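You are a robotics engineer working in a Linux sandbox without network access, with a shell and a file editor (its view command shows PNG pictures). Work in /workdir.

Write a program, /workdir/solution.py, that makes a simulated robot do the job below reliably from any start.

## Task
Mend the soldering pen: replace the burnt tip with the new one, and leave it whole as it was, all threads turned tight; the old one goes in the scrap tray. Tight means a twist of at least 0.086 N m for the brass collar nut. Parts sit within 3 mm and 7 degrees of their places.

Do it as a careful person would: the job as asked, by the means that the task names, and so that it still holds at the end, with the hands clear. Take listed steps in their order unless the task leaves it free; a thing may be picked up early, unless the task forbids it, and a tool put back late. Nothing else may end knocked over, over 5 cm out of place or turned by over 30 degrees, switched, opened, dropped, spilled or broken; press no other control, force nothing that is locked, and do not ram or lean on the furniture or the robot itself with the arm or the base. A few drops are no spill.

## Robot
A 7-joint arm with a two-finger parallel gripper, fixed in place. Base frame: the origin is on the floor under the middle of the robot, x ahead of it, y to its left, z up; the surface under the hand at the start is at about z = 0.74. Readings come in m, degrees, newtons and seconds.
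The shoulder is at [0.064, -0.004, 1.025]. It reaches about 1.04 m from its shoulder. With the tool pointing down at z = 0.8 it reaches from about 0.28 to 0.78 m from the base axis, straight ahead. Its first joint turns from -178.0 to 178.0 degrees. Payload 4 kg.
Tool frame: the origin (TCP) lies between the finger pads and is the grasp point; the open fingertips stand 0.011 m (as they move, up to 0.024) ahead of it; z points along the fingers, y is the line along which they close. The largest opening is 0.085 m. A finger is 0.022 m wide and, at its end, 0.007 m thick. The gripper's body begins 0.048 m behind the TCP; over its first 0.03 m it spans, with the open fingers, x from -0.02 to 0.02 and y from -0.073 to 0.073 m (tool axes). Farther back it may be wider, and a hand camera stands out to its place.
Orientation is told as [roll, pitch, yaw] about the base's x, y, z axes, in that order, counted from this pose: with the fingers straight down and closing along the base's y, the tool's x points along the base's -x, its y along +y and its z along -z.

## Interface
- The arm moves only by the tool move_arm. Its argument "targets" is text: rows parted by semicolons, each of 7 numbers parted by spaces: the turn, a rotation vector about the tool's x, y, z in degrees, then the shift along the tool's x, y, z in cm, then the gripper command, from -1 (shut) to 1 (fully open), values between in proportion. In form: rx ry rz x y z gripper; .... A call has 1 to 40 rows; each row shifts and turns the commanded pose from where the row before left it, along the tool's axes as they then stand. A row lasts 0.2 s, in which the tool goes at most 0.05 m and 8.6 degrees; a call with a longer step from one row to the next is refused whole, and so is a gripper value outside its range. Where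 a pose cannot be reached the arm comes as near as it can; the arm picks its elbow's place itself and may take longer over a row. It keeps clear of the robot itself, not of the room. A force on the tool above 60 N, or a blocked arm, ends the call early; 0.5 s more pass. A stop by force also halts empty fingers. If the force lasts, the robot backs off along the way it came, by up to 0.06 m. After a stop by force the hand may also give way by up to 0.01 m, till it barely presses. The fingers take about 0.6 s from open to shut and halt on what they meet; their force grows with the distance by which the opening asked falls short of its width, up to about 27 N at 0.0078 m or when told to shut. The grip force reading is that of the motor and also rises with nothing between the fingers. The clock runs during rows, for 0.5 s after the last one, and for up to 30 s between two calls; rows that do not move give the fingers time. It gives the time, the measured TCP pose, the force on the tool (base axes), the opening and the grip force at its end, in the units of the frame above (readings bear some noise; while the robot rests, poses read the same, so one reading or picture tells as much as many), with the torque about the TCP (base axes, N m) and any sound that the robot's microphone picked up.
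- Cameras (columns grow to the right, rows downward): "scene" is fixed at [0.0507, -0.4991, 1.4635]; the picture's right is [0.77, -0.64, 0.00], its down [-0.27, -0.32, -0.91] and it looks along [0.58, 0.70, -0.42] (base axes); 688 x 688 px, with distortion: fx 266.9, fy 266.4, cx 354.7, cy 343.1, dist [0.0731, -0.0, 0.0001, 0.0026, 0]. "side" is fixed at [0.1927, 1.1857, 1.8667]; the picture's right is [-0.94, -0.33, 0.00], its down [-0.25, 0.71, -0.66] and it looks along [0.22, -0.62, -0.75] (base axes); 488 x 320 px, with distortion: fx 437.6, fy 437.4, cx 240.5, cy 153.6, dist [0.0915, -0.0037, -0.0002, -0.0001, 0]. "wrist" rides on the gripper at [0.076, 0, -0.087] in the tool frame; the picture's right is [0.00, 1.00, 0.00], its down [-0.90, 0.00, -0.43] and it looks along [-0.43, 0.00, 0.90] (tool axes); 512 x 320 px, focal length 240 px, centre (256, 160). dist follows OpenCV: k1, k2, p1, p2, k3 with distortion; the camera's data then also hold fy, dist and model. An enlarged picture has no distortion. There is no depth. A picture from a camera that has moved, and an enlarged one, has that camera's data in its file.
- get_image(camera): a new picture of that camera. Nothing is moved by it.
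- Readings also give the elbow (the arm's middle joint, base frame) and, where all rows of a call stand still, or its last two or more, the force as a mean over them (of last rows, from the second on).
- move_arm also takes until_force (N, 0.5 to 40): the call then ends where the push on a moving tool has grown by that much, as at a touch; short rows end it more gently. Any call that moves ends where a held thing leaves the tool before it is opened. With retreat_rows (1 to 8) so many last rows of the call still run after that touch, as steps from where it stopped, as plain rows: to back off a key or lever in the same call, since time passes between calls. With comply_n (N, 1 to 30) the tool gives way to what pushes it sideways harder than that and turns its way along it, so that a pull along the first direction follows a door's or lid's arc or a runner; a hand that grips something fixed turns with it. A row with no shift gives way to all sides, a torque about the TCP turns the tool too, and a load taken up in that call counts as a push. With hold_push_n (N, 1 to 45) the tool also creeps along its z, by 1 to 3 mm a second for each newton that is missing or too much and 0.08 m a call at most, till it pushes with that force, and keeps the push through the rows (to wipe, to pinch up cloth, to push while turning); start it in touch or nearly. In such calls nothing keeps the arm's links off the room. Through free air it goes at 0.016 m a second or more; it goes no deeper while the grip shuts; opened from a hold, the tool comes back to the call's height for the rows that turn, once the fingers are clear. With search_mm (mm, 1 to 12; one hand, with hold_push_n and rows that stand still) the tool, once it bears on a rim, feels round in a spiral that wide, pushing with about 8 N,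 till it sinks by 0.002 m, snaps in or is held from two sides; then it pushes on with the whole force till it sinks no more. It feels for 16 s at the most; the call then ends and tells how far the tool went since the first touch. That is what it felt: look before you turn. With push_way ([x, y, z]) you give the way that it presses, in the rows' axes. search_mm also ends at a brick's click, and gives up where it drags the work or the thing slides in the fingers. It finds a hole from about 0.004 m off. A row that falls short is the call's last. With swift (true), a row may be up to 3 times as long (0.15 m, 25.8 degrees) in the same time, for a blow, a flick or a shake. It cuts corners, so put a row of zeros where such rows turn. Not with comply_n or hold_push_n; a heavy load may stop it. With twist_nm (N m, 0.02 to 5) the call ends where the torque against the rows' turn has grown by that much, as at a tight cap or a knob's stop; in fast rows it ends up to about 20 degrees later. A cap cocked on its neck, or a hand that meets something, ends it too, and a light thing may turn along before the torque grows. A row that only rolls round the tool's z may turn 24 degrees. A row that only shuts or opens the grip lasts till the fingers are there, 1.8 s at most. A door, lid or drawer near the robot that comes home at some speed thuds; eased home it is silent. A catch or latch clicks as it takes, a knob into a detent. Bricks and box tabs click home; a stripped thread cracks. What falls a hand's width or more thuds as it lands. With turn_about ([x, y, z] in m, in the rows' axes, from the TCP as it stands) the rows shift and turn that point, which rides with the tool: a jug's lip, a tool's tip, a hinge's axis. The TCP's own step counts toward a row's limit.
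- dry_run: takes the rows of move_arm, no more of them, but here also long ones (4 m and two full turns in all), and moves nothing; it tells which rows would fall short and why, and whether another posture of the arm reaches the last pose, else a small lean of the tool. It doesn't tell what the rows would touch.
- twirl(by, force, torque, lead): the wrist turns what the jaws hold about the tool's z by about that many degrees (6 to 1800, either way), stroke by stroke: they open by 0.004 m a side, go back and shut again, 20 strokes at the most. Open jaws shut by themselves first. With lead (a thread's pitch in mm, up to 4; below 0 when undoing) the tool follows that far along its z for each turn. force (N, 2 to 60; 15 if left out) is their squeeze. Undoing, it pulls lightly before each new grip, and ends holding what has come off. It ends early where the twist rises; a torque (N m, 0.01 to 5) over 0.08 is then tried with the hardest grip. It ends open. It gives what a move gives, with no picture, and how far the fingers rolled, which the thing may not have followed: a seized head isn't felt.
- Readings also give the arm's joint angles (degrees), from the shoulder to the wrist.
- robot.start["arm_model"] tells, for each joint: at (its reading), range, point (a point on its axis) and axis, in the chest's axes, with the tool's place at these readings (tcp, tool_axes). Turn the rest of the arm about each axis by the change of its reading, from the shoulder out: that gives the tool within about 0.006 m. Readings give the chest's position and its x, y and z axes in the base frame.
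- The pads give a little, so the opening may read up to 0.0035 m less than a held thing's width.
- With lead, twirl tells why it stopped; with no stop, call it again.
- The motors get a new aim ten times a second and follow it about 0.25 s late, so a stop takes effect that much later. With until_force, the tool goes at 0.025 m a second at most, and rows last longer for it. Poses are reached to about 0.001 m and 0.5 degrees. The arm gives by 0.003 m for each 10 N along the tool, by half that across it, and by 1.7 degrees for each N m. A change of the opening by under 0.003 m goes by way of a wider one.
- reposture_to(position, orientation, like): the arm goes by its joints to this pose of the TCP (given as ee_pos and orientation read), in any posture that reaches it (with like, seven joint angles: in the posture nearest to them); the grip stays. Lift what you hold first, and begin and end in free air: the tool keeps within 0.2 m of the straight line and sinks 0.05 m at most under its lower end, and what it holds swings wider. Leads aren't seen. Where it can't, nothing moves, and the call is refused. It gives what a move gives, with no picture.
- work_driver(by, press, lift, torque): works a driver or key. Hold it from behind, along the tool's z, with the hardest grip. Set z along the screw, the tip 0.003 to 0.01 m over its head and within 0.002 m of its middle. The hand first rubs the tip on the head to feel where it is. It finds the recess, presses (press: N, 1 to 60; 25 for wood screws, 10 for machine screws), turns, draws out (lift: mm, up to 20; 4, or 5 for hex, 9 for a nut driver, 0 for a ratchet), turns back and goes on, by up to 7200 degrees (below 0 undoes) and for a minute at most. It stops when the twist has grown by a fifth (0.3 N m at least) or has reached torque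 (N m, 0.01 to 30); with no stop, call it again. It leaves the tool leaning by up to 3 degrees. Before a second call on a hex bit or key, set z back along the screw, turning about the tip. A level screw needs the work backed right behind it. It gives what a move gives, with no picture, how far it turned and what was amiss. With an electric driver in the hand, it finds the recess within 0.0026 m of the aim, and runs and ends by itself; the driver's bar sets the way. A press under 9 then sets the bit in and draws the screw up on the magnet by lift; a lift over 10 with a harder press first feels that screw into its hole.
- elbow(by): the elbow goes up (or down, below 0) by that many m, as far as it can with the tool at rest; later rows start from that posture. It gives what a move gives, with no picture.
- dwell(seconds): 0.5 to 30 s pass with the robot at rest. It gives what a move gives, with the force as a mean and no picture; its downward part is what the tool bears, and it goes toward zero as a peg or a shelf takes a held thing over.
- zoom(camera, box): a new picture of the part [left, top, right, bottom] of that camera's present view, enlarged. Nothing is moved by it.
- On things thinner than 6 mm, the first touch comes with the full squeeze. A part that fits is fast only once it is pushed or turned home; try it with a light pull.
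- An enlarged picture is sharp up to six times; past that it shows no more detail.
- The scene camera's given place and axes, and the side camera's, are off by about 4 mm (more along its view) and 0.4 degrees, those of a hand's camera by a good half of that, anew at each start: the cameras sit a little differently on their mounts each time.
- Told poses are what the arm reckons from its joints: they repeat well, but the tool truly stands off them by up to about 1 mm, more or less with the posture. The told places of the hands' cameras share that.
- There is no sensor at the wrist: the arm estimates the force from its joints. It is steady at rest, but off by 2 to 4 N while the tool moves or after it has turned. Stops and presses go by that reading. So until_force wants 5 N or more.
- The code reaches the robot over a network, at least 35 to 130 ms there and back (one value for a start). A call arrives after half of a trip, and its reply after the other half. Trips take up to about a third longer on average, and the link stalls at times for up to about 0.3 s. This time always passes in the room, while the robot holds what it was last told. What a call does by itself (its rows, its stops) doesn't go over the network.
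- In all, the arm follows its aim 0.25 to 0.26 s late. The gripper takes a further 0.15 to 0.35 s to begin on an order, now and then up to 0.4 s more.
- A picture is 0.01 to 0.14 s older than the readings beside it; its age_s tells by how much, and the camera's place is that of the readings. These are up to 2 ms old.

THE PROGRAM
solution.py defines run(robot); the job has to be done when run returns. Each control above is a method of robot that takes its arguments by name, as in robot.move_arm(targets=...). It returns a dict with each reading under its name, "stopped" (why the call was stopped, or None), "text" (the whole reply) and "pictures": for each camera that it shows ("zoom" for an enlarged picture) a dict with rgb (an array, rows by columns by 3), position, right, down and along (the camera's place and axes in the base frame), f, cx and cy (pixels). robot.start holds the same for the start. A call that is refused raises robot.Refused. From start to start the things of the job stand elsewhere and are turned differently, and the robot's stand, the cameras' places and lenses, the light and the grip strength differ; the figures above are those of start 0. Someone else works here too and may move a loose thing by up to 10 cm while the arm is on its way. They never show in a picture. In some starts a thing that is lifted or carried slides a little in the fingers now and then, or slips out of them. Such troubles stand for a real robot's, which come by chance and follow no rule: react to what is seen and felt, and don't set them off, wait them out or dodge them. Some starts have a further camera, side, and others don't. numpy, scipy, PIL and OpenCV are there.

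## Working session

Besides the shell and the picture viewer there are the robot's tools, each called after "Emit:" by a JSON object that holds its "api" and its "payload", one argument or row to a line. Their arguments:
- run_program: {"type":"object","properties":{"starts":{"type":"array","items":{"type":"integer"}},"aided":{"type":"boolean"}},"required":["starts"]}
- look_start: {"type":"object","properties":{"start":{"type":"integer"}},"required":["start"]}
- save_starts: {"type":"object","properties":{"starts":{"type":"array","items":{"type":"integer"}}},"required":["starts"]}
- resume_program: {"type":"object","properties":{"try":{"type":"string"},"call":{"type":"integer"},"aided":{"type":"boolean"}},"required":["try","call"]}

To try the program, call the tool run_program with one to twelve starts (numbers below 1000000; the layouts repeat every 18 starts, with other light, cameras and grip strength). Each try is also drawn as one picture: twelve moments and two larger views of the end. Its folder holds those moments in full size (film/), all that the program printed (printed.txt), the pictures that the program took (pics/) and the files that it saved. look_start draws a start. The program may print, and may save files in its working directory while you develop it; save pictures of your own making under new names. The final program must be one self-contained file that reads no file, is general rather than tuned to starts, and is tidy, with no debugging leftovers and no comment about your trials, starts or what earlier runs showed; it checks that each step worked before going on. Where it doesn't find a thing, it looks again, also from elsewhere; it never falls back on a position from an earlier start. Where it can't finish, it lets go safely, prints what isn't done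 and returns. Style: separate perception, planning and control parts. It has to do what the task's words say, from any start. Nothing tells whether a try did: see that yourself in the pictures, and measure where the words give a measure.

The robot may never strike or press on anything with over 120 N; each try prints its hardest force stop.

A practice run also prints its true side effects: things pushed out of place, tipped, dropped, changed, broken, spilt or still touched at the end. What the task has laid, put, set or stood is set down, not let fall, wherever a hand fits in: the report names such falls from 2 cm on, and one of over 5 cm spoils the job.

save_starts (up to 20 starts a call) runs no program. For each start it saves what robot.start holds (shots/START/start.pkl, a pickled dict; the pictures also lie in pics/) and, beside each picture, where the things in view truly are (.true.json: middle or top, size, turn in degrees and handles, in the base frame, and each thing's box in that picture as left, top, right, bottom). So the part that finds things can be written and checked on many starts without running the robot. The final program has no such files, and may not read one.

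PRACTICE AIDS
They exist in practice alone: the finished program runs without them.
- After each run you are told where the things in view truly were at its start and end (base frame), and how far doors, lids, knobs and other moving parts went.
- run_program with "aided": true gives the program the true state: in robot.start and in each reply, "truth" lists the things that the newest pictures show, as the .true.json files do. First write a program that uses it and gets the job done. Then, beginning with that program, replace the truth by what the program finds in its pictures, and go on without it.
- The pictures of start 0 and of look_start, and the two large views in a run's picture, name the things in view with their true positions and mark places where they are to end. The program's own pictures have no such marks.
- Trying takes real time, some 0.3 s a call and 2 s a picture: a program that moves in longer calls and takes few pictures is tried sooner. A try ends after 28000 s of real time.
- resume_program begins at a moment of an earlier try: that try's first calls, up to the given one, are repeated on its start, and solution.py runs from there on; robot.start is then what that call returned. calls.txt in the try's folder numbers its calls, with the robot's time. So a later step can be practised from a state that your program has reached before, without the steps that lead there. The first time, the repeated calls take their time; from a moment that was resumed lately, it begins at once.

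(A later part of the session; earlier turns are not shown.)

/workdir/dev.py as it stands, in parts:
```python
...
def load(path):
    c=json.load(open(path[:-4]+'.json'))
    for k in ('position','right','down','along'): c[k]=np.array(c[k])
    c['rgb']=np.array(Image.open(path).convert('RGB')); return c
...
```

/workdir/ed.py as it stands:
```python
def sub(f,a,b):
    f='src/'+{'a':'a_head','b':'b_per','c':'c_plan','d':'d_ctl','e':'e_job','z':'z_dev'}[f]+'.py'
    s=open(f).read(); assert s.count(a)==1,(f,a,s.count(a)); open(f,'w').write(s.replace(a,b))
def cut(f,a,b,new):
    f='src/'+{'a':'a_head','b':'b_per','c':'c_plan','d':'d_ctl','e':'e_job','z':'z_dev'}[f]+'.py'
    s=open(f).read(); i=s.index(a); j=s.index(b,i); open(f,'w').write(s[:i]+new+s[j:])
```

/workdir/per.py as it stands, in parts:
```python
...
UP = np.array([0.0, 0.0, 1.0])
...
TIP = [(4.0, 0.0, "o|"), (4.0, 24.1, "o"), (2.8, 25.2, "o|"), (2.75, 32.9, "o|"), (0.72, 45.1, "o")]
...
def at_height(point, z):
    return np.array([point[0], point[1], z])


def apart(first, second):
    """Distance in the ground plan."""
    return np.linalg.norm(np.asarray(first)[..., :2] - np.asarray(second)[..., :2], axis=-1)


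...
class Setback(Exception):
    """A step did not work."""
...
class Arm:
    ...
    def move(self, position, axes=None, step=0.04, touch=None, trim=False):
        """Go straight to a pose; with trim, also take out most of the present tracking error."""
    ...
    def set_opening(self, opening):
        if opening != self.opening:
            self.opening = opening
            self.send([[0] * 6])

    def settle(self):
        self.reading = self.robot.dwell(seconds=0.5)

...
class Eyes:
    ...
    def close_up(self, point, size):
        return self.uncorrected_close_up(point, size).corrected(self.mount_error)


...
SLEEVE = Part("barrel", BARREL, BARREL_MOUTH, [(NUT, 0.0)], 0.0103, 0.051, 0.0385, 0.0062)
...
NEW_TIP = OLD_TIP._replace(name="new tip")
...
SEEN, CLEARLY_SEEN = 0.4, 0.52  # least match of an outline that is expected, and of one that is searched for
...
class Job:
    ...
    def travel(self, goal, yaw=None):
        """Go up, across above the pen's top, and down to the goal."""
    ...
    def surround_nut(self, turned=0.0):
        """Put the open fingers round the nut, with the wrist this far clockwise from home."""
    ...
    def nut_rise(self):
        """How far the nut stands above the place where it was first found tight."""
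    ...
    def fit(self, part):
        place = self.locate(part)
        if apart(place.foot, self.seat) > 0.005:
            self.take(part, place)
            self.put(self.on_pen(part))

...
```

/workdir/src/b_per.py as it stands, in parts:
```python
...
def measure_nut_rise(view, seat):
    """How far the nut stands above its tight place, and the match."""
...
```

```bash
cd /workdir && cat src/e_job.py src/z_dev.py build.sh ed.py
```

```text
# ----------------------------------------------------------------------------
# The job
# ----------------------------------------------------------------------------

# top is the outline that shows between the fingers, hold the TCP's height over the foot, and
# grip the opening asked for: on the barrel it is too wide to catch the tip's neck by mistake.
Part = namedtuple("Part", "name profile top screens width length hold grip")
SLEEVE = Part("barrel", BARREL, BARREL_MOUTH, [(NUT, 0.0)], 0.0103, 0.051, 0.0385, 0.0062)
OLD_TIP = Part("burnt tip", TIP, TIP_POINT, [], 0.008, TIP_LENGTH, 0.0265, 0.0)
NEW_TIP = OLD_TIP._replace(name="new tip")

# Where a part stands, how far it must rise to be free, and the hand's yaw there.
Place = namedtuple("Place", "foot depth yaw")
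Load = namedtuple("Load", "part origin")

SEEN, CLEARLY_SEEN = 0.4, 0.52  # least match of an outline that is expected, and of one that is searched for
TOUCH = 6                       # N
STROKE = 170                    # turn of the wrist per grip on the nut
SPIN_FORCE, CINCH_FORCE = 15, 25
NUDGES = [(0, 0), (0, 0), (0.0012, 0), (-0.0012, 0), (0, 0.0012), (0, -0.0012), (0.0024, 0), (-0.0024, 0)]
ATTEMPTS = 5


class Job:
    def __init__(self, robot):
        self.arm = Arm(robot)
        self.eyes = Eyes(robot, self.arm)
        self.reach = Reach(robot.start)
        self.seat = self.tray = self.rest = None
        self.load = self.tight_rise = self.hardest_grip = None
        self.last_at = {}

    @property
    def bench(self):
        return self.seat[2] - SEAT_OVER_BENCH

    @property
    def holding(self):
        return self.load is not None and self.arm.width > self.load.part.grip + 0.001 and self.arm.squeeze > 3

    def on_pen(self, part):
        """A part's place on the pen; the barrel's leaves the wrist room to twist it anticlockwise."""
        if part is SLEEVE:
            return Place(self.seat + BARREL_FOOT * UP, TIP_LENGTH - BARREL_FOOT + NUT_SAG, home_yaw(self.seat) - 90)
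        return Place(self.seat, PIN_TOP, home_yaw(self.seat))

    def ground(self, point):
        """The point of the bench, the tray's floor or the tip rest that is under this one."""
        for board, size, height in ((self.tray, TRAY_SIZE, TRAY_FLOOR), (self.rest, REST_SIZE, REST_TOP)):
            if board and covers(board, size, point):
                return at_height(point, self.bench + height)
        return at_height(point, self.bench)

    # Getting about

    def travel(self, goal, yaw=None):
        """Go up, across above the pen's top, and down to the goal."""
        yaw = home_yaw(goal) if yaw is None else yaw
        if goal[2] > self.reach.ceiling(goal):
            raise Setback("the place is out of the arm's reach")
        if apart(self.arm.aim, goal) < 0.005:
            self.arm.move(goal, tool_axes(yaw))
            return
        top = BENCH_HEIGHT + SEAT_OVER_BENCH if self.seat is None else self.seat[2]
        points = self.reach.crossing(self.arm.aim, goal, top + 0.12)
        if self.seat is not None and (points[apart(points, self.seat) < 0.075, 2] < top + 0.08).any():
            raise Setback("the arm cannot pass high enough over the pen")
        yaws = np.linspace(yaw + (self.arm.yaw - yaw + 180) % 360 - 180, yaw, len(points))
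        poses = [(point, tool_axes(angle)) for point, angle in zip(points, yaws)]
        self.arm.follow([poses[0], *poses, poses[-1], (goal, tool_axes(yaw))], 0.015 if self.load else 0.04)

    def over_pen(self, height):
        self.travel(self.seat + height * UP)

    def search(self, name, finder, centre):
        """Look from here, then from other places round the centre, until finder(view) gives something."""
        found = finder(self.eyes.wide())
        for lookout in lookouts(centre, self.bench + 0.33):
            if found is not None:
                break
            self.travel(self.reach.drawn_in(lookout))
            found = finder(self.eyes.wide())
        if found is None:
            raise Setback(f"the {name} was not found")
        return found

    # Looking at parts

    def sight(self, part, feet, search):
        """The foot of an upright part that stands within search of one of these feet, or None."""
        for guess in feet:
            view = self.eyes.close_up(guess + part.length / 2 * UP, 0.05 + search)
            foot, quality = locate_upright(view, [(part.profile, 0.0)], guess, search, part.screens)
            if quality > CLEARLY_SEEN:
                return foot
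        return None

    def likely_feet(self, part, view):
        """Where a part may stand: where it was last, or where this view suggests."""
        if part is NEW_TIP:
            self.rest = find_rest(view, self.bench) or self.rest
        last = self.ground(self.last_at[part.name])
        if part is NEW_TIP and self.rest:
            pegs = [self.rest.centre + end * TIP_PEG * level(self.rest.angle) for end in (-1, 1)]
            return [*sorted(pegs, key=np.linalg.norm), last]
        return [last, *find_brass_spots(view, last)] if part is SLEEVE else [last]

    def locate(self, part):
        """Find a part that stands on the pen or elsewhere, and return its place as seen from right above it."""
        last = self.last_at[part.name]
        self.arm.set_opening(WORK_OPENING)
        if apart(last, self.seat) < 0.03:
            self.over_pen(0.08)
            if self.sight(part, [self.on_pen(part).foot], 0.003) is not None:
                return self.on_pen(part)
        self.travel(self.reach.drawn_in(at_height(last - 0.07 * level(home_yaw(last)), self.seat[2] + 0.1)))
        foot = self.search(part.name, lambda view: self.sight(part, self.likely_feet(part, view), 0.025), last)
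        if apart(foot, self.seat) < 0.06:
            raise Setback(f"the {part.name} stands too near the pen for the hand")
        yaw = clear_yaw(foot, [self.seat])
        for height, search in ((0.055, 0.012), (0.035, 0.002)):
            self.travel(foot + (part.length + height) * UP, yaw)
            foot = self.sight(part, [self.ground(foot)], search)
            if foot is None:
                raise Setback(f"the {part.name} no longer stands where it was seen")
        self.last_at[part.name] = foot
        return Place(foot, PEG_HEIGHT, yaw)

    def hang(self):
        """How far below the TCP the held part's foot is; it may have slid in the fingers."""
        part = self.load.part
        if not self.holding:
            raise Slipped(f"the {part.name} is not in the fingers")
        hang, quality = measure_hang(self.eyes.close_up(self.arm.position - 0.012 * UP, 0.06), part.top, part.hold)
        if quality < SEEN:
            raise Setback(f"the {part.name} does not sit straight in the fingers")
        return hang

    def bare_spot_in(self, view):
        grid = ground_grid(at_height(self.seat, self.bench), 0.3, 0.003)
        keep_clear = [self.rest.centre] if self.rest else []
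        if self.tray:
            keep_clear.append(self.tray.centre - 0.07 * level(home_yaw(self.tray.centre)))
        return choose_parking(grid, free_room(view, grid), self.seat, self.reach, keep_clear)

    def bare_spot(self):
        foot = self.search("bare spot on the bench", self.bare_spot_in, self.seat)
        return Place(foot, NUT_SAG, clear_yaw(foot, [self.seat]))

    def come_over_tray(self):
        """Go low over the scrap tray, following it if it is moved; returns a place on its floor."""
        def look():
            return self.search("scrap tray", lambda view: find_tray(view, self.bench), self.seat)

        self.tray = self.tray or look()
        self.travel(self.reach.drawn_in(at_height(self.tray.centre, self.seat[2] + 0.1)))
        for _ in range(ATTEMPTS):
            self.tray = look()
            yaw = clear_yaw(self.tray.centre, [self.seat, self.last_at[SLEEVE.name]])
            foot = at_height(self.tray.centre + 0.015 * level(yaw), self.bench + TRAY_FLOOR)
            if np.linalg.norm(foot + 0.15 * UP - self.arm.aim) < 0.015:
                return Place(foot, TRAY_RIM, yaw)
            self.travel(foot + 0.15 * UP, yaw)
        raise Setback("the scrap tray is not seen under the hand")

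    # Handling parts

    def hover(self, place):
        """The point over a place at which the held part is well clear of it."""
        height = place.foot[2] + place.depth + self.load.part.hold + 0.035
        return at_height(place.foot, min(height, self.reach.ceiling(place.foot)))

    def take(self, part, place):
        """Grip an upright part and draw it up out of its place."""
        self.arm.set_opening(WORK_OPENING)
        self.travel(place.foot + (part.length + 0.035) * UP, place.yaw)
        self.arm.move(place.foot + (part.hold + 0.02) * UP, step=0.02, trim=True)
        self.arm.move(place.foot + part.hold * UP, step=0.005, touch=2 * TOUCH, trim=True)
        if abs(self.arm.position[2] - place.foot[2] - part.hold) > 0.004:
            raise Setback(f"something is in the way beside the {part.name}")
        self.grip(part)
        self.load = Load(part, place)
        if not self.work_free() or self.arm.move(self.hover(place), step=0.005, touch=2 * TOUCH):
            raise Stuck(f"the {part.name} does not come free")
        if self.hang() > part.hold + 0.006:
            raise Setback(f"the {part.name} slid down in the fingers")

    def grip(self, part):
        """Shut the fingers on a part; a grip that reads wide bears on edges and is renewed a little turned."""
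        self.arm.set_opening(part.grip)
        if self.arm.width > part.width + 0.0005:
            self.arm.set_opening(part.width + 0.008)
            self.arm.roll(22)
            self.arm.set_opening(part.grip)
        if abs(self.arm.width - part.width) > 0.0015:
            raise Setback(f"the fingers missed the {part.name}")

    def work_free(self):
        """Lift the held part a little, twisting it anticlockwise under a light pull wherever it sticks.

        The undone nut settles into the start of its thread when it is let go, and so holds the barrel.
        """
        free = self.arm.aim + 0.015 * UP
        for _ in range(4):
            if not self.arm.move(free, step=0.003, touch=TOUCH):
                return True
            self.arm.move(self.arm.aim + 0.0015 * UP)
            self.arm.roll(-25)
        return False

    def bring(self, place):
        """Carry the held part to just above a place, unless it is there already."""
        if apart(self.arm.aim, place.foot) < 0.005:
            return
        hover = self.hover(place)
        short = hover + 0.03 * level(heading(self.arm.aim - hover))
        self.travel(at_height(short, min(hover[2], self.reach.ceiling(short))), place.yaw)
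        if place.foot[2] + place.depth + self.hang() + 0.003 > self.arm.aim[2]:
            raise Setback(f"the {self.load.part.name} slid down in the fingers")
        self.arm.move(hover, step=0.015)

    def lower(self, place):
        """Lower the held part until it stands in its place, trying a little to each side if it catches."""
        axes, hang = tool_axes(place.yaw), self.hang()
        entry = at_height(place.foot, min(self.arm.aim[2], place.foot[2] + place.depth + hang + 0.006))
        self.arm.move(entry, axes, step=0.005, touch=2 * TOUCH, trim=True)
        for nudge in NUDGES:
            foot = place.foot + axes[:, :2] @ nudge
            self.arm.move(at_height(foot, self.arm.aim[2] - 0.001), axes, trim=True)
            touched = self.arm.move(foot + (hang - 0.006) * UP, step=0.004, touch=TOUCH, trim=True)
            hang = self.hang()
            if touched and abs(self.arm.position[2] - hang - foot[2]) < 0.003:
                return
            self.arm.move(self.arm.aim + 0.004 * UP)
        raise Setback(f"the {self.load.part.name} does not go into its place")

    def put(self, place):
        """Stand the held part in a place, and see that it stands there."""
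        part = self.load.part
        self.bring(place)
        with suppress(Slipped):
            self.lower(place)
        self.release()
        self.arm.move(at_height(place.foot, max(self.arm.aim[2], place.foot[2] + part.length + 0.05)), step=0.015)
        if self.sight(part, [place.foot], 0.003) is None:
            raise Setback(f"the {part.name} is not seen standing in its place")

    def lay(self, place):
        """Set the held part down leaning, so that it tips onto its side as the fingers open."""
        axes = tool_axes(place.yaw, lean=20)
        touch_down = place.foot - self.hang() * axes[:, 2]
        self.arm.move(touch_down + 0.02 * UP, axes, step=0.025)
        self.arm.move(touch_down - 0.002 * UP, step=0.003, touch=TOUCH)
        self.release(0.02)
        self.arm.move(place.foot + 0.165 * UP, tool_axes(place.yaw), step=0.025)

    def release(self, opening=WORK_OPENING):
        if self.load:
            self.last_at[self.load.part.name] = self.arm.position
        self.load = None
        self.arm.set_opening(opening)

    def free_hand(self):
        """After a setback, put a held part back, or else on the bench, and open the fingers."""
        for place in (lambda: self.load.origin, self.bare_spot):
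            if self.holding:
                with suppress(Setback):
                    self.put(place())
        if self.holding:
            self.arm.move(at_height(self.arm.aim, self.bench + FINGER_LENGTH), step=0.005, touch=TOUCH)
        self.release()

    # Turning the nut

    def surround_nut(self, turned=0.0):
        """Put the open fingers round the nut, with the wrist this far clockwise from home."""
        grip_point = self.seat + 0.0003 * UP
        self.arm.set_opening(WORK_OPENING)
        if np.linalg.norm(self.arm.aim - self.seat) > 0.005:
            self.over_pen(0.06)
            self.arm.move(self.seat + 0.02 * UP, step=0.02, trim=True)
            self.arm.move(grip_point, step=0.005, touch=2 * TOUCH, trim=True)
            if self.arm.position[2] > grip_point[2] + 0.003:
                raise Setback("the fingers do not get down to the nut")
        missing = turned - ((home_yaw(self.seat) - self.arm.yaw + 90) % 360 - 90)
        if abs(missing) > 5:
            self.arm.roll(missing)
        self.arm.move(grip_point, tool_axes(home_yaw(self.seat) - turned), trim=True)

    def grip_nut(self, force=None):
        """Squeeze the nut with about this force, or as hard as the fingers can."""
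        hardest = force is None or force >= self.hardest_grip
        self.arm.set_opening(0 if hardest else NUT_WIDTH - FULL_SQUEEZE * force / self.hardest_grip)
        if abs(self.arm.width - NUT_WIDTH) > 0.0025:
            raise Setback("the fingers missed the nut")
        if hardest:
            self.hardest_grip = self.arm.squeeze

    def spin_nut(self, travel, force=None):
        """Screw the nut down by this length (up, if negative); ends holding it."""
        angle = 360 * travel / PITCH
        strokes = int(np.ceil(abs(angle) / STROKE))
        for _ in range(strokes):
            self.surround_nut(max(-angle / strokes, 0))
            self.grip_nut(force)
            self.arm.roll(angle / strokes, travel / strokes)

    def nut_rise(self):
        """How far the nut stands above the place where it was first found tight."""
        for turned in (0, 40, 80):
            self.surround_nut(turned)
            rise, quality = measure_nut_rise(self.eyes.close_up(self.seat - 0.026 * UP, 0.045), self.seat)
            if quality > SEEN:
                self.tight_rise = rise if self.tight_rise is None else self.tight_rise
                return rise - self.tight_rise
        raise Setback("the nut is not seen on the pen")

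    def nut_lifts_freely(self):
        held = self.arm.aim
        resisted = self.arm.move(held + 0.005 * UP, step=0.001, touch=TOUCH)
        self.arm.move(held, step=0.002)
        return not resisted

    def cinch_nut(self):
        """Turn on in small steps until the nut stands fast; returns the twist that it bore, or 0.

        The arm's estimate of the torque is too coarse for this, so the grip serves as a slipping
        clutch: once the nut stops, its corners pry the fingers apart at a twist set by the squeeze.
        """
        for _ in range(3):
            self.surround_nut()
            self.grip_nut(CINCH_FORCE)
            narrowest, squeezes = self.arm.width, []
            for _ in range(STROKE // 7):
                self.arm.roll(7)
                if self.arm.width > narrowest + 0.0005:
                    squeezes.append(self.arm.squeeze)
                    narrowest = self.arm.width
                if len(squeezes) == 2:
                    return SLIP_LEVER * min(squeezes)
                narrowest = min(narrowest, self.arm.width)
        return 0.0

    def leave_nut(self):
        self.arm.set_opening(WORK_OPENING)
        self.over_pen(0.08)
        self.arm.raise_elbow()

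    # The steps

    def measure_pen(self):
        """Find the pen, calibrate the hand camera on the fingers and on it, and note what lies round it."""
        self.arm.set_opening(WORK_OPENING)
        start = self.reach.drawn_in(at_height(self.arm.position, max(self.arm.position[2], BENCH_HEIGHT + 0.39)))
        self.arm.take_posture(start, home_yaw(start), self.reach.working_posture(start))
        guess = find_pen([self.eyes.first], start)
        for lookout in lookouts(0.55 * level(heading(start)), BENCH_HEIGHT + 0.39):
            if guess is None:
                self.travel(self.reach.drawn_in(lookout))
                guess = find_pen([self.eyes.wide()], lookout)
            if guess is not None and self.inspect_pen(guess):
                return
            guess = None
        raise Setback("the pen was not found")

    def inspect_pen(self, guess):
        """Look closely at a likely pen; returns whether it is one."""
        self.travel(self.reach.drawn_in(guess - 0.06 * level(home_yaw(guess)) + 0.21 * UP))
        pads = self.eyes.uncorrected_close_up(self.arm.position + self.arm.axes @ [0.011, 0, 0.003], 0.055)
        self.eyes.mount_error, quality = calibrate_on_pads(pads)
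        overview = self.eyes.wide()
        guess = find_pen([overview], guess)
        if guess is None or quality < 0.7:
            return False
        guess, quality = locate_upright(self.eyes.close_up(guess, 0.1), whole_pen(), guess, 0.02)
        if quality < SEEN:
            return False
        self.travel(guess + 0.08 * UP)
        views = []
        for turn in (0, STROKE / 2, STROKE / 2):
            if turn:
                self.arm.move(self.arm.aim, tool_axes(self.arm.yaw - turn))
            views.append(self.eyes.uncorrected_close_up(guess + 0.005 * UP, 0.065))
        self.arm.roll(-STROKE)
        self.arm.raise_elbow()
        mount_error, seat, quality = calibrate_on_pen(pads, views, self.eyes.mount_error, guess)
        if quality < 0.55:
            return False
        self.eyes.mount_error, self.seat = mount_error, seat
        self.tray, self.rest = find_tray(overview, self.bench), find_rest(overview, self.bench)
        self.last_at = {SLEEVE.name: seat, OLD_TIP.name: seat, NEW_TIP.name: self.rest.centre if self.rest else seat}
        return True

    def undo_nut(self):
        for _ in range(6):
            left = max(THREAD_LENGTH + 0.0005 - self.nut_rise(), 0.0004)
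            self.spin_nut(-min(left, 0.0033))
            if left < 0.0036 and self.nut_lifts_freely():
                self.leave_nut()
                return
        raise Setback("the nut does not come off its thread")

    def take_off_barrel(self):
        place = self.locate(SLEEVE)
        if apart(place.foot, self.seat) > 0.005:
            return
        self.over_pen(0.1)
        parking = self.bare_spot()
        try:
            self.take(SLEEVE, place)
        except Stuck:
            self.free_hand()
            self.undo_nut()
            raise
        self.put(parking)

    def scrap_old_tip(self):
        if not (self.tray and covers(self.tray, TRAY_SIZE, self.last_at[OLD_TIP.name])):
            self.take(OLD_TIP, self.locate(OLD_TIP))
            self.lay(self.come_over_tray())
        self.search("burnt tip in the tray", lambda view: find_scrapped_tip(view, self.bench), self.tray.centre)

    def fit(self, part):
        place = self.locate(part)
        if apart(place.foot, self.seat) > 0.005:
            self.take(part, place)
            self.put(self.on_pen(part))

    def tighten_nut(self):
        rise = self.nut_rise()
        for _ in range(6):
            if rise < 0.0005:
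                break
            travel = min(rise, 0.0033)
            self.spin_nut(travel, SPIN_FORCE)
            before, rise = rise, self.nut_rise()
            if rise > 0.001 and before - rise < travel / 4:
                self.spin_nut(-0.4 * PITCH)
        else:
            raise Setback("the nut does not run down its thread")
        if self.cinch_nut() < 1.5 * TIGHT_TORQUE:
            raise Setback("the nut was not felt to be tight")
        if self.nut_rise() > 0.001:
            raise Setback("the nut stands too high")
        self.leave_nut()

    def withdraw(self):
        self.travel(self.reach.drawn_in(at_height(0.8 * self.arm.aim, BENCH_HEIGHT + 0.36)))

    def attempt(self, name, step):
        """Do a step, beginning it anew after a setback; returns whether it got done."""
        for _ in range(ATTEMPTS):
            try:
                step()
                return True
            except Setback as setback:
                print(f"Setback while trying to {name}: {setback}.")
                with suppress(Setback):
                    self.free_hand()
        return False


def run(robot):
    job = Job(robot)
    steps = [("find the pen", job.measure_pen),
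             ("undo the collar nut", job.undo_nut),
             ("take off the barrel", job.take_off_barrel),
             ("put the burnt tip in the scrap tray", job.scrap_old_tip),
             ("fit the new tip", lambda: job.fit(NEW_TIP)),
             ("put the barrel back", lambda: job.fit(SLEEVE)),
             ("tighten the collar nut", job.tighten_nut)]
    while steps and job.attempt(*steps[0]):
        steps.pop(0)
    if steps:
        print("Not done:", "; ".join(name for name, _ in steps))
    with suppress(Setback):
        job.withdraw()


# ---- development logging ----
import pickle as _pk, traceback as _tb
_LOG=open('log.txt','w'); _PICS=[]
np.set_printoptions(precision=4,suppress=True,linewidth=250)
def _p(*a): print(*a,file=_LOG); _LOG.flush()
def _wrap(n):
    f=globals()[n]
    def g(*a,**k):
        r=f(*a,**k); _p('   >',n,str(r).replace('np.float64','').replace('np.float32','').replace('array','').replace('\n',' ')[:260]); return r
    globals()[n]=g
for _n in 'calibrate_on_pads calibrate_on_pen locate_upright measure_nut_rise measure_hang find_pen find_board find_scrapped_tip find_brass_spots choose_parking clear_yaw'.split():
    if _n in globals(): _wrap(_n)
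def _wrapm(n):
    f=getattr(Job,n)
    def g(s,*a,**k):
        _p('##',n,*[x.name if isinstance(x,Part) else x for x in a if not callable(x) and not isinstance(x,(View,list))],k or '')
        try:
            r=f(s,*a,**k)
            if n=='cinch_nut': _p('   = twist',r)
            return r
        except Exception as e: _p('!!',n,repr(e)); raise
    setattr(Job,n,g)
for _n,_f in list(vars(Job).items()):
    if callable(_f) and _n not in('__init__','travel','over_pen','surround_nut','grip_nut','hover','attempt','release','on_pen','ground','likely_feet'): _wrapm(_n)
_NAMES={'new tip':'new','burnt tip':'old','steel barrel':'bar','brass collar nut':'nut','wooden tip rest':'rest','scrap tray':'tray'}
class _Spy:
    def __init__(s,rb): s.rb=rb; s.start=rb.start; s.Refused=rb.Refused; s.T={}; s.n=0; s.last=rb.start
    def __getattr__(s,n):
        def g(**k):
            s.n+=1; r=getattr(s.rb,n)(**k); out=''
            for t in r.get('truth',[]):
                m=_NAMES.get(t['name'])
                if m:
                    v=(t['centre'],t['yaw'],t['tilt'])
                    if s.T.get(m)!=v: out+=f' | {m} {v}'
                    s.T[m]=v
            if n in('zoom','get_image'):
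                _p(s.n,n,k.get('box',''),out)
                _PICS.append(dict(n=s.n,pic={a:b for a,b in list(r['pictures'].values())[0].items() if a!='rgb'},T=dict(s.T),r={a:s.last[a] for a in('t','ee_pos','orientation','grip_width')},tag='/'.join(f.name for f in _tb.extract_stack() if f.name in vars(Job) and f.name!='attempt')))
            else:
                s.last=r
                ex={a:b for a,b in r.items() if a not in ('t','ee_pos','orientation','ft_force','ft_torque','grip_width','grip_force','joint angles','stopped','text','pictures','truth','elbow','chest position','chest axes','mean force',"joints allow a turn about the tool's z of") and not a.startswith('stopped')}
                _p(s.n,n[:4],r['t'],r['ee_pos'],r['orientation'],'F',r['ft_force'],r['ft_torque'][2],'w',r['grip_width'],r['grip_force'],[round(j) for j in r['joint angles']][2::2],k.get('until_force',''),(r['stopped'] or '')[:60],ex or '',out)
            return r
        return g
_run=run
def run(robot):
    spy=_Spy(robot)
    try: _run(spy); print('end t',spy.last['t'],'calls',spy.n)
    finally: _pk.dump(_PICS,open('log.pkl','wb')); _LOG.close()
#!/bin/sh
cd /workdir
cat src/a_head.py src/b_per.py src/c_plan.py src/d_ctl.py src/e_job.py > per.py
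if [ "$1" = final ]; then cp per.py solution.py; else cat per.py src/z_dev.py $1 > solution.py; fi
python3 -c "import per" && python3 -m py_compile solution.py && wc -l solution.py
def sub(f,a,b):
    f='src/'+{'a':'a_head','b':'b_per','c':'c_plan','d':'d_ctl','e':'e_job','z':'z_dev'}[f]+'.py'
    s=open(f).read(); assert s.count(a)==1,(f,a,s.count(a)); open(f,'w').write(s.replace(a,b))
def cut(f,a,b,new):
    f='src/'+{'a':'a_head','b':'b_per','c':'c_plan','d':'d_ctl','e':'e_job','z':'z_dev'}[f]+'.py'
    s=open(f).read(); i=s.index(a); j=s.index(b,i); open(f,'w').write(s[:i]+new+s[j:])
```

```bash
cd /workdir && cp -r src src_v3 && python3 - <<'E'
from ed import sub, cut
sub('a','TIP_POINT = [(2.75, 32.9, "|"), TIP[-1]]','TIP_POINT = [(2.8, 25.2, ""), *TIP[-2:]]')
cut('e','    def nut_rise(self):','    def nut_lifts_freely','''    def nut_rise(self):
        """How far the nut stands above the place where it was first found tight."""
        fits = []
        for turned in (0, 40, 80):
            self.surround_nut(turned)
            fits.append(measure_nut_rise(self.eyes.close_up(self.seat - 0.026 * UP, 0.045), self.seat))
            if fits[-1][1] > SHARP:
                break
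        rise, quality = max(fits, key=lambda fit: fit[1])
        if quality < SEEN:
            raise Setback("the nut is not seen on the pen")
        self.tight_rise = rise if self.tight_rise is None else self.tight_rise
        return rise - self.tight_rise

''')
sub('e','''SEEN, CLEARLY_SEEN = 0.4, 0.52  # least match of an outline that is expected, and of one that is searched for
''','''SEEN, CLEARLY_SEEN = 0.4, 0.52  # least match of an outline that is expected, and of one that is searched for
SHARP = 0.85                    # a match so good that no second view is needed
''')
E
./build.sh; for d in runs/023_* runs/021_*; do echo $d $(grep measure_nut_rise $d/log.txt | sed 's/.*(\(.*\)).*/\1/' | tr -d '()' | head -0) $(grep measure_nut_rise $d/log.txt | tr -d '(),' | awk '{printf "%.2f/%.2f ", $3*1000, $4}'); done
```

```text
1169 solution.py
runs/023_start100 0.35/0.98 3.82/0.97 6.44/0.97 3.25/0.97 0.48/0.98 0.60/0.98
runs/023_start101 0.42/0.98 3.65/0.96 6.31/0.95 3.08/0.97 0.47/0.97 0.35/0.97
runs/023_start102 0.13/0.98 2.57/0.92 5.78/0.90 5.99/0.97 2.46/0.96 -0.05/0.94 -1.82/0.80
runs/023_start103 0.51/0.97 4.02/0.97 6.51/0.98 3.35/0.96 0.63/0.97 0.65/0.96
runs/023_start104 0.21/0.98 3.34/0.97 6.09/0.95 2.74/0.97 0.34/0.98 0.09/0.97
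runs/023_start105 0.18/0.97 3.52/0.97 6.25/0.96 2.95/0.97 0.14/0.97 0.11/0.97
runs/023_start106 0.22/0.97 3.85/0.97 6.13/0.97 3.22/0.97 0.45/0.96 0.46/0.96
runs/023_start107 0.37/0.98 3.97/0.98 6.41/0.97 2.94/0.98 0.79/0.97 0.37/0.98
runs/023_start25 0.50/0.94 3.85/0.95 6.50/0.94 3.37/0.93 0.49/0.92 0.62/0.92
runs/023_start30 -0.07/0.97 3.33/0.97 6.20/0.95 2.69/0.97 -0.29/0.95 -0.34/0.95
runs/023_start37 0.35/0.97 3.57/0.98 6.01/0.97 2.68/0.97 0.56/0.97 0.07/0.98
runs/023_start43 0.36/0.93 3.61/0.93 6.40/0.93 3.09/0.94 0.28/0.94 0.28/0.94
runs/021_*grep: runs/021_*/log.txt: No such file or directory
grep: runs/021_*/log.txt: No such file or directory
```

```bash
cd /workdir && cat x_drop.py; cat st.py; ls runs | tail -30
```

```text
def _run(robot):
    job=Job(robot); arm=job.arm
    rng=np.random.default_rng(int(robot.start['ee_pos'][0]*1e4))
    job.measure_pen(); job.undo_nut()
    def looks(tag):
        job.over_pen(0.08); out=[]
        for part,pl in((SLEEVE,job.barrel_seat),(OLD_TIP,job.tip_seat)):
            v=job.eyes.close_up(pl.foot+part.length/2*UP,0.053)
            out.append(round(float(locate_upright(v,[(part.profile,0.0)],pl.foot,0.003,part.screens)[1]),2))
        print(tag,out)
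    def drop(name):
        p=arm.position; job.release(0.02); robot.dwell(seconds=3); arm.set_opening(WORK_OPENING)
        job.travel(job.reach.drawn_in(at_height(p,1.02))); job.eyes.wide()
        print(name,'dropped at',p,'lies',robot.T[name])
    looks('all')
    job.over_pen(0.1); job.parking=job.bare_spot()
    for k in range(3):
        try: job.take(SLEEVE,job.barrel_seat); break
        except Setback as e: print(e); job.free_hand()
    mode=rng.integers(3)
    if mode==0: job.travel(job.hover(job.parking))
    elif mode==1: job.travel(at_height(job.parking.foot,0.9))
    else: job.travel(at_height(0.5*(job.parking.foot+job.seat),1.005))
    drop('bar'); print('nut',robot.T['nut'])
    looks('no barrel')
    job.take(OLD_TIP,job.tip_seat)
    if rng.integers(2): job.travel(at_height(0.6*job.seat+0.4*job.tray.centre,1.005))
    drop('old')
    looks('no tip')
    job.take(NEW_TIP, job.locate(NEW_TIP, job.new_tip_in, job.rest.centre, PEG_HEIGHT))
    if rng.integers(2): job.travel(at_height(0.5*job.seat+0.5*arm.aim,1.005))
    drop('new')
    for lo in list(lookouts(job.seat,1.07))[:4]:
        job.travel(job.reach.drawn_in(lo)); job.eyes.wide()
        for n in('bar','old','new'): job.eyes.close_up(np.array(robot.T[n][0]),0.07)
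import re,sys,glob
for d in sorted(glob.glob(sys.argv[1])):
    L=open(d+'/log.txt').read().split('\n'); out=[]; cur=None
    for l in L:
        if l.startswith('## take '):
            cur=[l[8:14],[],[]]; out.append(cur)
        elif l.startswith(('## tighten_nut','## undo_nut')): cur=None
        elif cur is not None:
            m=re.search(r' w (\S+) (\S+)',l)
            if m and float(m[1])<0.015:
                w=round(float(m[1])*1e4)
                if not cur[1] or cur[1][-1]!=w: cur[1].append(w)
                if 'stopped in' in l: cur[2].append('T')
            m=re.search(r'measure_hang \(\((.*?)\), \(?(.*?)\)',l)
            if m: cur[2].append('%.1f/%.1f'%(float(m[1])*1e3,float(m[2])))
    print(d[5:]); 
    for c in out: print('    ',c[0],c[1],*c[2])
020_start25
020_start27
020_start28
020_start29
020_start30
020_start35
020_start36
020_start37
020_start42
020_start43
022_start25
022_start37
022_start44
022_start45
022_start46
022_start48
022_start49
022_start54
023_start100
023_start101
023_start102
023_start103
023_start104
023_start105
023_start106
023_start107
023_start25
023_start30
023_start37
023_start43
```

```bash
cd /workdir && python3 - <<'E'
from ed import sub, cut
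sub('e','if rise < 0.0005:','if rise < 0.0008:')
E
cat > x_inj.py <<'E'

def _inject(robot):
    import os
    mode=_MODES.get(round(robot.start['ee_pos'][0],4))
    return mode
_bring=Job.bring; _cot=Job.come_over_tray; _fit=Job.fit; _scrap=Job.scrap_old_tip; _wf=Job.work_free; _lower=Job.lower
_S={'mode':None,'done':False}
def _drop(job):
    _S['done']=True; o=job.arm.opening
    job.arm.set_opening(0.016); job.arm.settle(); job.arm.settle()
    job.arm.move(job.arm.aim+0.0*UP)
    job.arm.set_opening(o); print('INJECTED',_S['mode'],job.arm.position, job.arm.width)
def bring(s,place):
    m=_S['mode']
    if not _S['done']:
        if m=='bar_mid' and s.load.part is SLEEVE or m=='new_mid' and s.load.part is NEW_TIP:
            s.travel(at_height(0.5*(s.arm.aim+place.foot),1.01)); _drop(s)
        if m=='bar_back' and s.load.part is SLEEVE and apart(place.foot,s.seat)<0.005 or m=='new_up' and s.load.part is NEW_TIP:
            _drop(s)
    _bring(s,place)
    if not _S['done']:
        if m=='bar_park' and s.load.part is SLEEVE or m=='new_pen' and s.load.part is NEW_TIP or m=='bar_pen' and s.load.part is SLEEVE and apart(place.foot,s.seat)<0.005: _drop(s)
def cot(s):
    m=_S['mode']
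    if not _S['done']:
        if m=='old_mid':
            s.travel(at_height(0.5*(s.arm.aim+s.tray.centre),1.01)); _drop(s)
        if m=='old_up': _drop(s)
        if m=='tray':
            _S['done']=True; s.tray=s.tray._replace(centre=s.tray.centre+[0.07,-0.07,0])
    r=_cot(s)
    if m=='old_tray' and not _S['done']: _drop(s)
    return r
def fit(s,part):
    m=_S['mode']
    if not _S['done']:
        if m=='moved' and part is NEW_TIP:
            s.rest=s.rest._replace(centre=s.rest.centre+[-0.07,0.07,0]); s.last_at[part.name]=s.rest.centre
        if m=='moved' and part is SLEEVE:
            _S['done']=True; s.last_at[part.name]=s.last_at[part.name]+[-0.07,-0.07,0]
    _fit(s,part)
Job.bring=bring; Job.come_over_tray=cot; Job.fit=fit
_run0=_run
_ALL='bar_mid new_mid bar_back new_up bar_park new_pen bar_pen old_mid old_up tray old_tray moved'.split()
def _run(robot):
    import os,re
    _S['mode']=_MODE[round(robot.start['ee_pos'][0],4)]
    print('mode',_S['mode'])
    _run0(robot)
E
ls shots | tr '\n' ' '; python3 - <<'E'
import pickle,glob
for s in sorted(int(x.split('/')[1]) for x in glob.glob('shots/*')):
    d=pickle.load(open(f'shots/{s}/start.pkl','rb')); print(s,d['ee_pos'][0],end='; ')
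E
```

```text
0 1 10 11 12 13 14 15 16 17 2 25 3 37 4 42 43 44 45 46 47 48 49 5 50 51 52 53 54 55 6 60 61 7 78 8 9 96 0 0.2902; 1 0.2522; 2 0.2129; 3 0.1563; 4 0.2925; 5 0.2338; 6 0.3701; 7 0.15; 8 0.0282; 9 0.3406; 10 0.2502; 11 0.3228; 12 0.0927; 13 0.3721; 14 0.1924; 15 0.3377; 16 0.29; 17 0.3563; 25 0.3703; 37 0.3632; 42 0.3973; 43 0.1649; 44 0.0526; 45 0.4115; 46 0.2835; 47 0.3469; 48 0.3632; 49 0.3648; 50 0.0429; 51 0.111; 52 0.3365; 53 0.3209; 54 0.374; 55 0.165; 60 0.2766; 61 0.1887; 78 0.2941; 96 0.3723; 
```

```bash
cd /workdir && cat > mkinj.py <<'E'
import pickle,sys
m={}
for a in sys.argv[1:]:
    s,mode=a.split(':'); m[pickle.load(open(f'shots/{s}/start.pkl','rb'))['ee_pos'][0]]=mode
open('x_inj2.py','w').write(open('x_inj.py').read()+f'_MODE={m}\n')
E
python3 mkinj.py 2:bar_mid 3:new_mid 4:bar_back 5:new_up 8:bar_park 9:new_pen 10:bar_pen 11:old_mid 12:old_up 13:tray 14:old_tray 15:moved && ./build.sh x_inj2.py
```

```text
1219 solution.py
```

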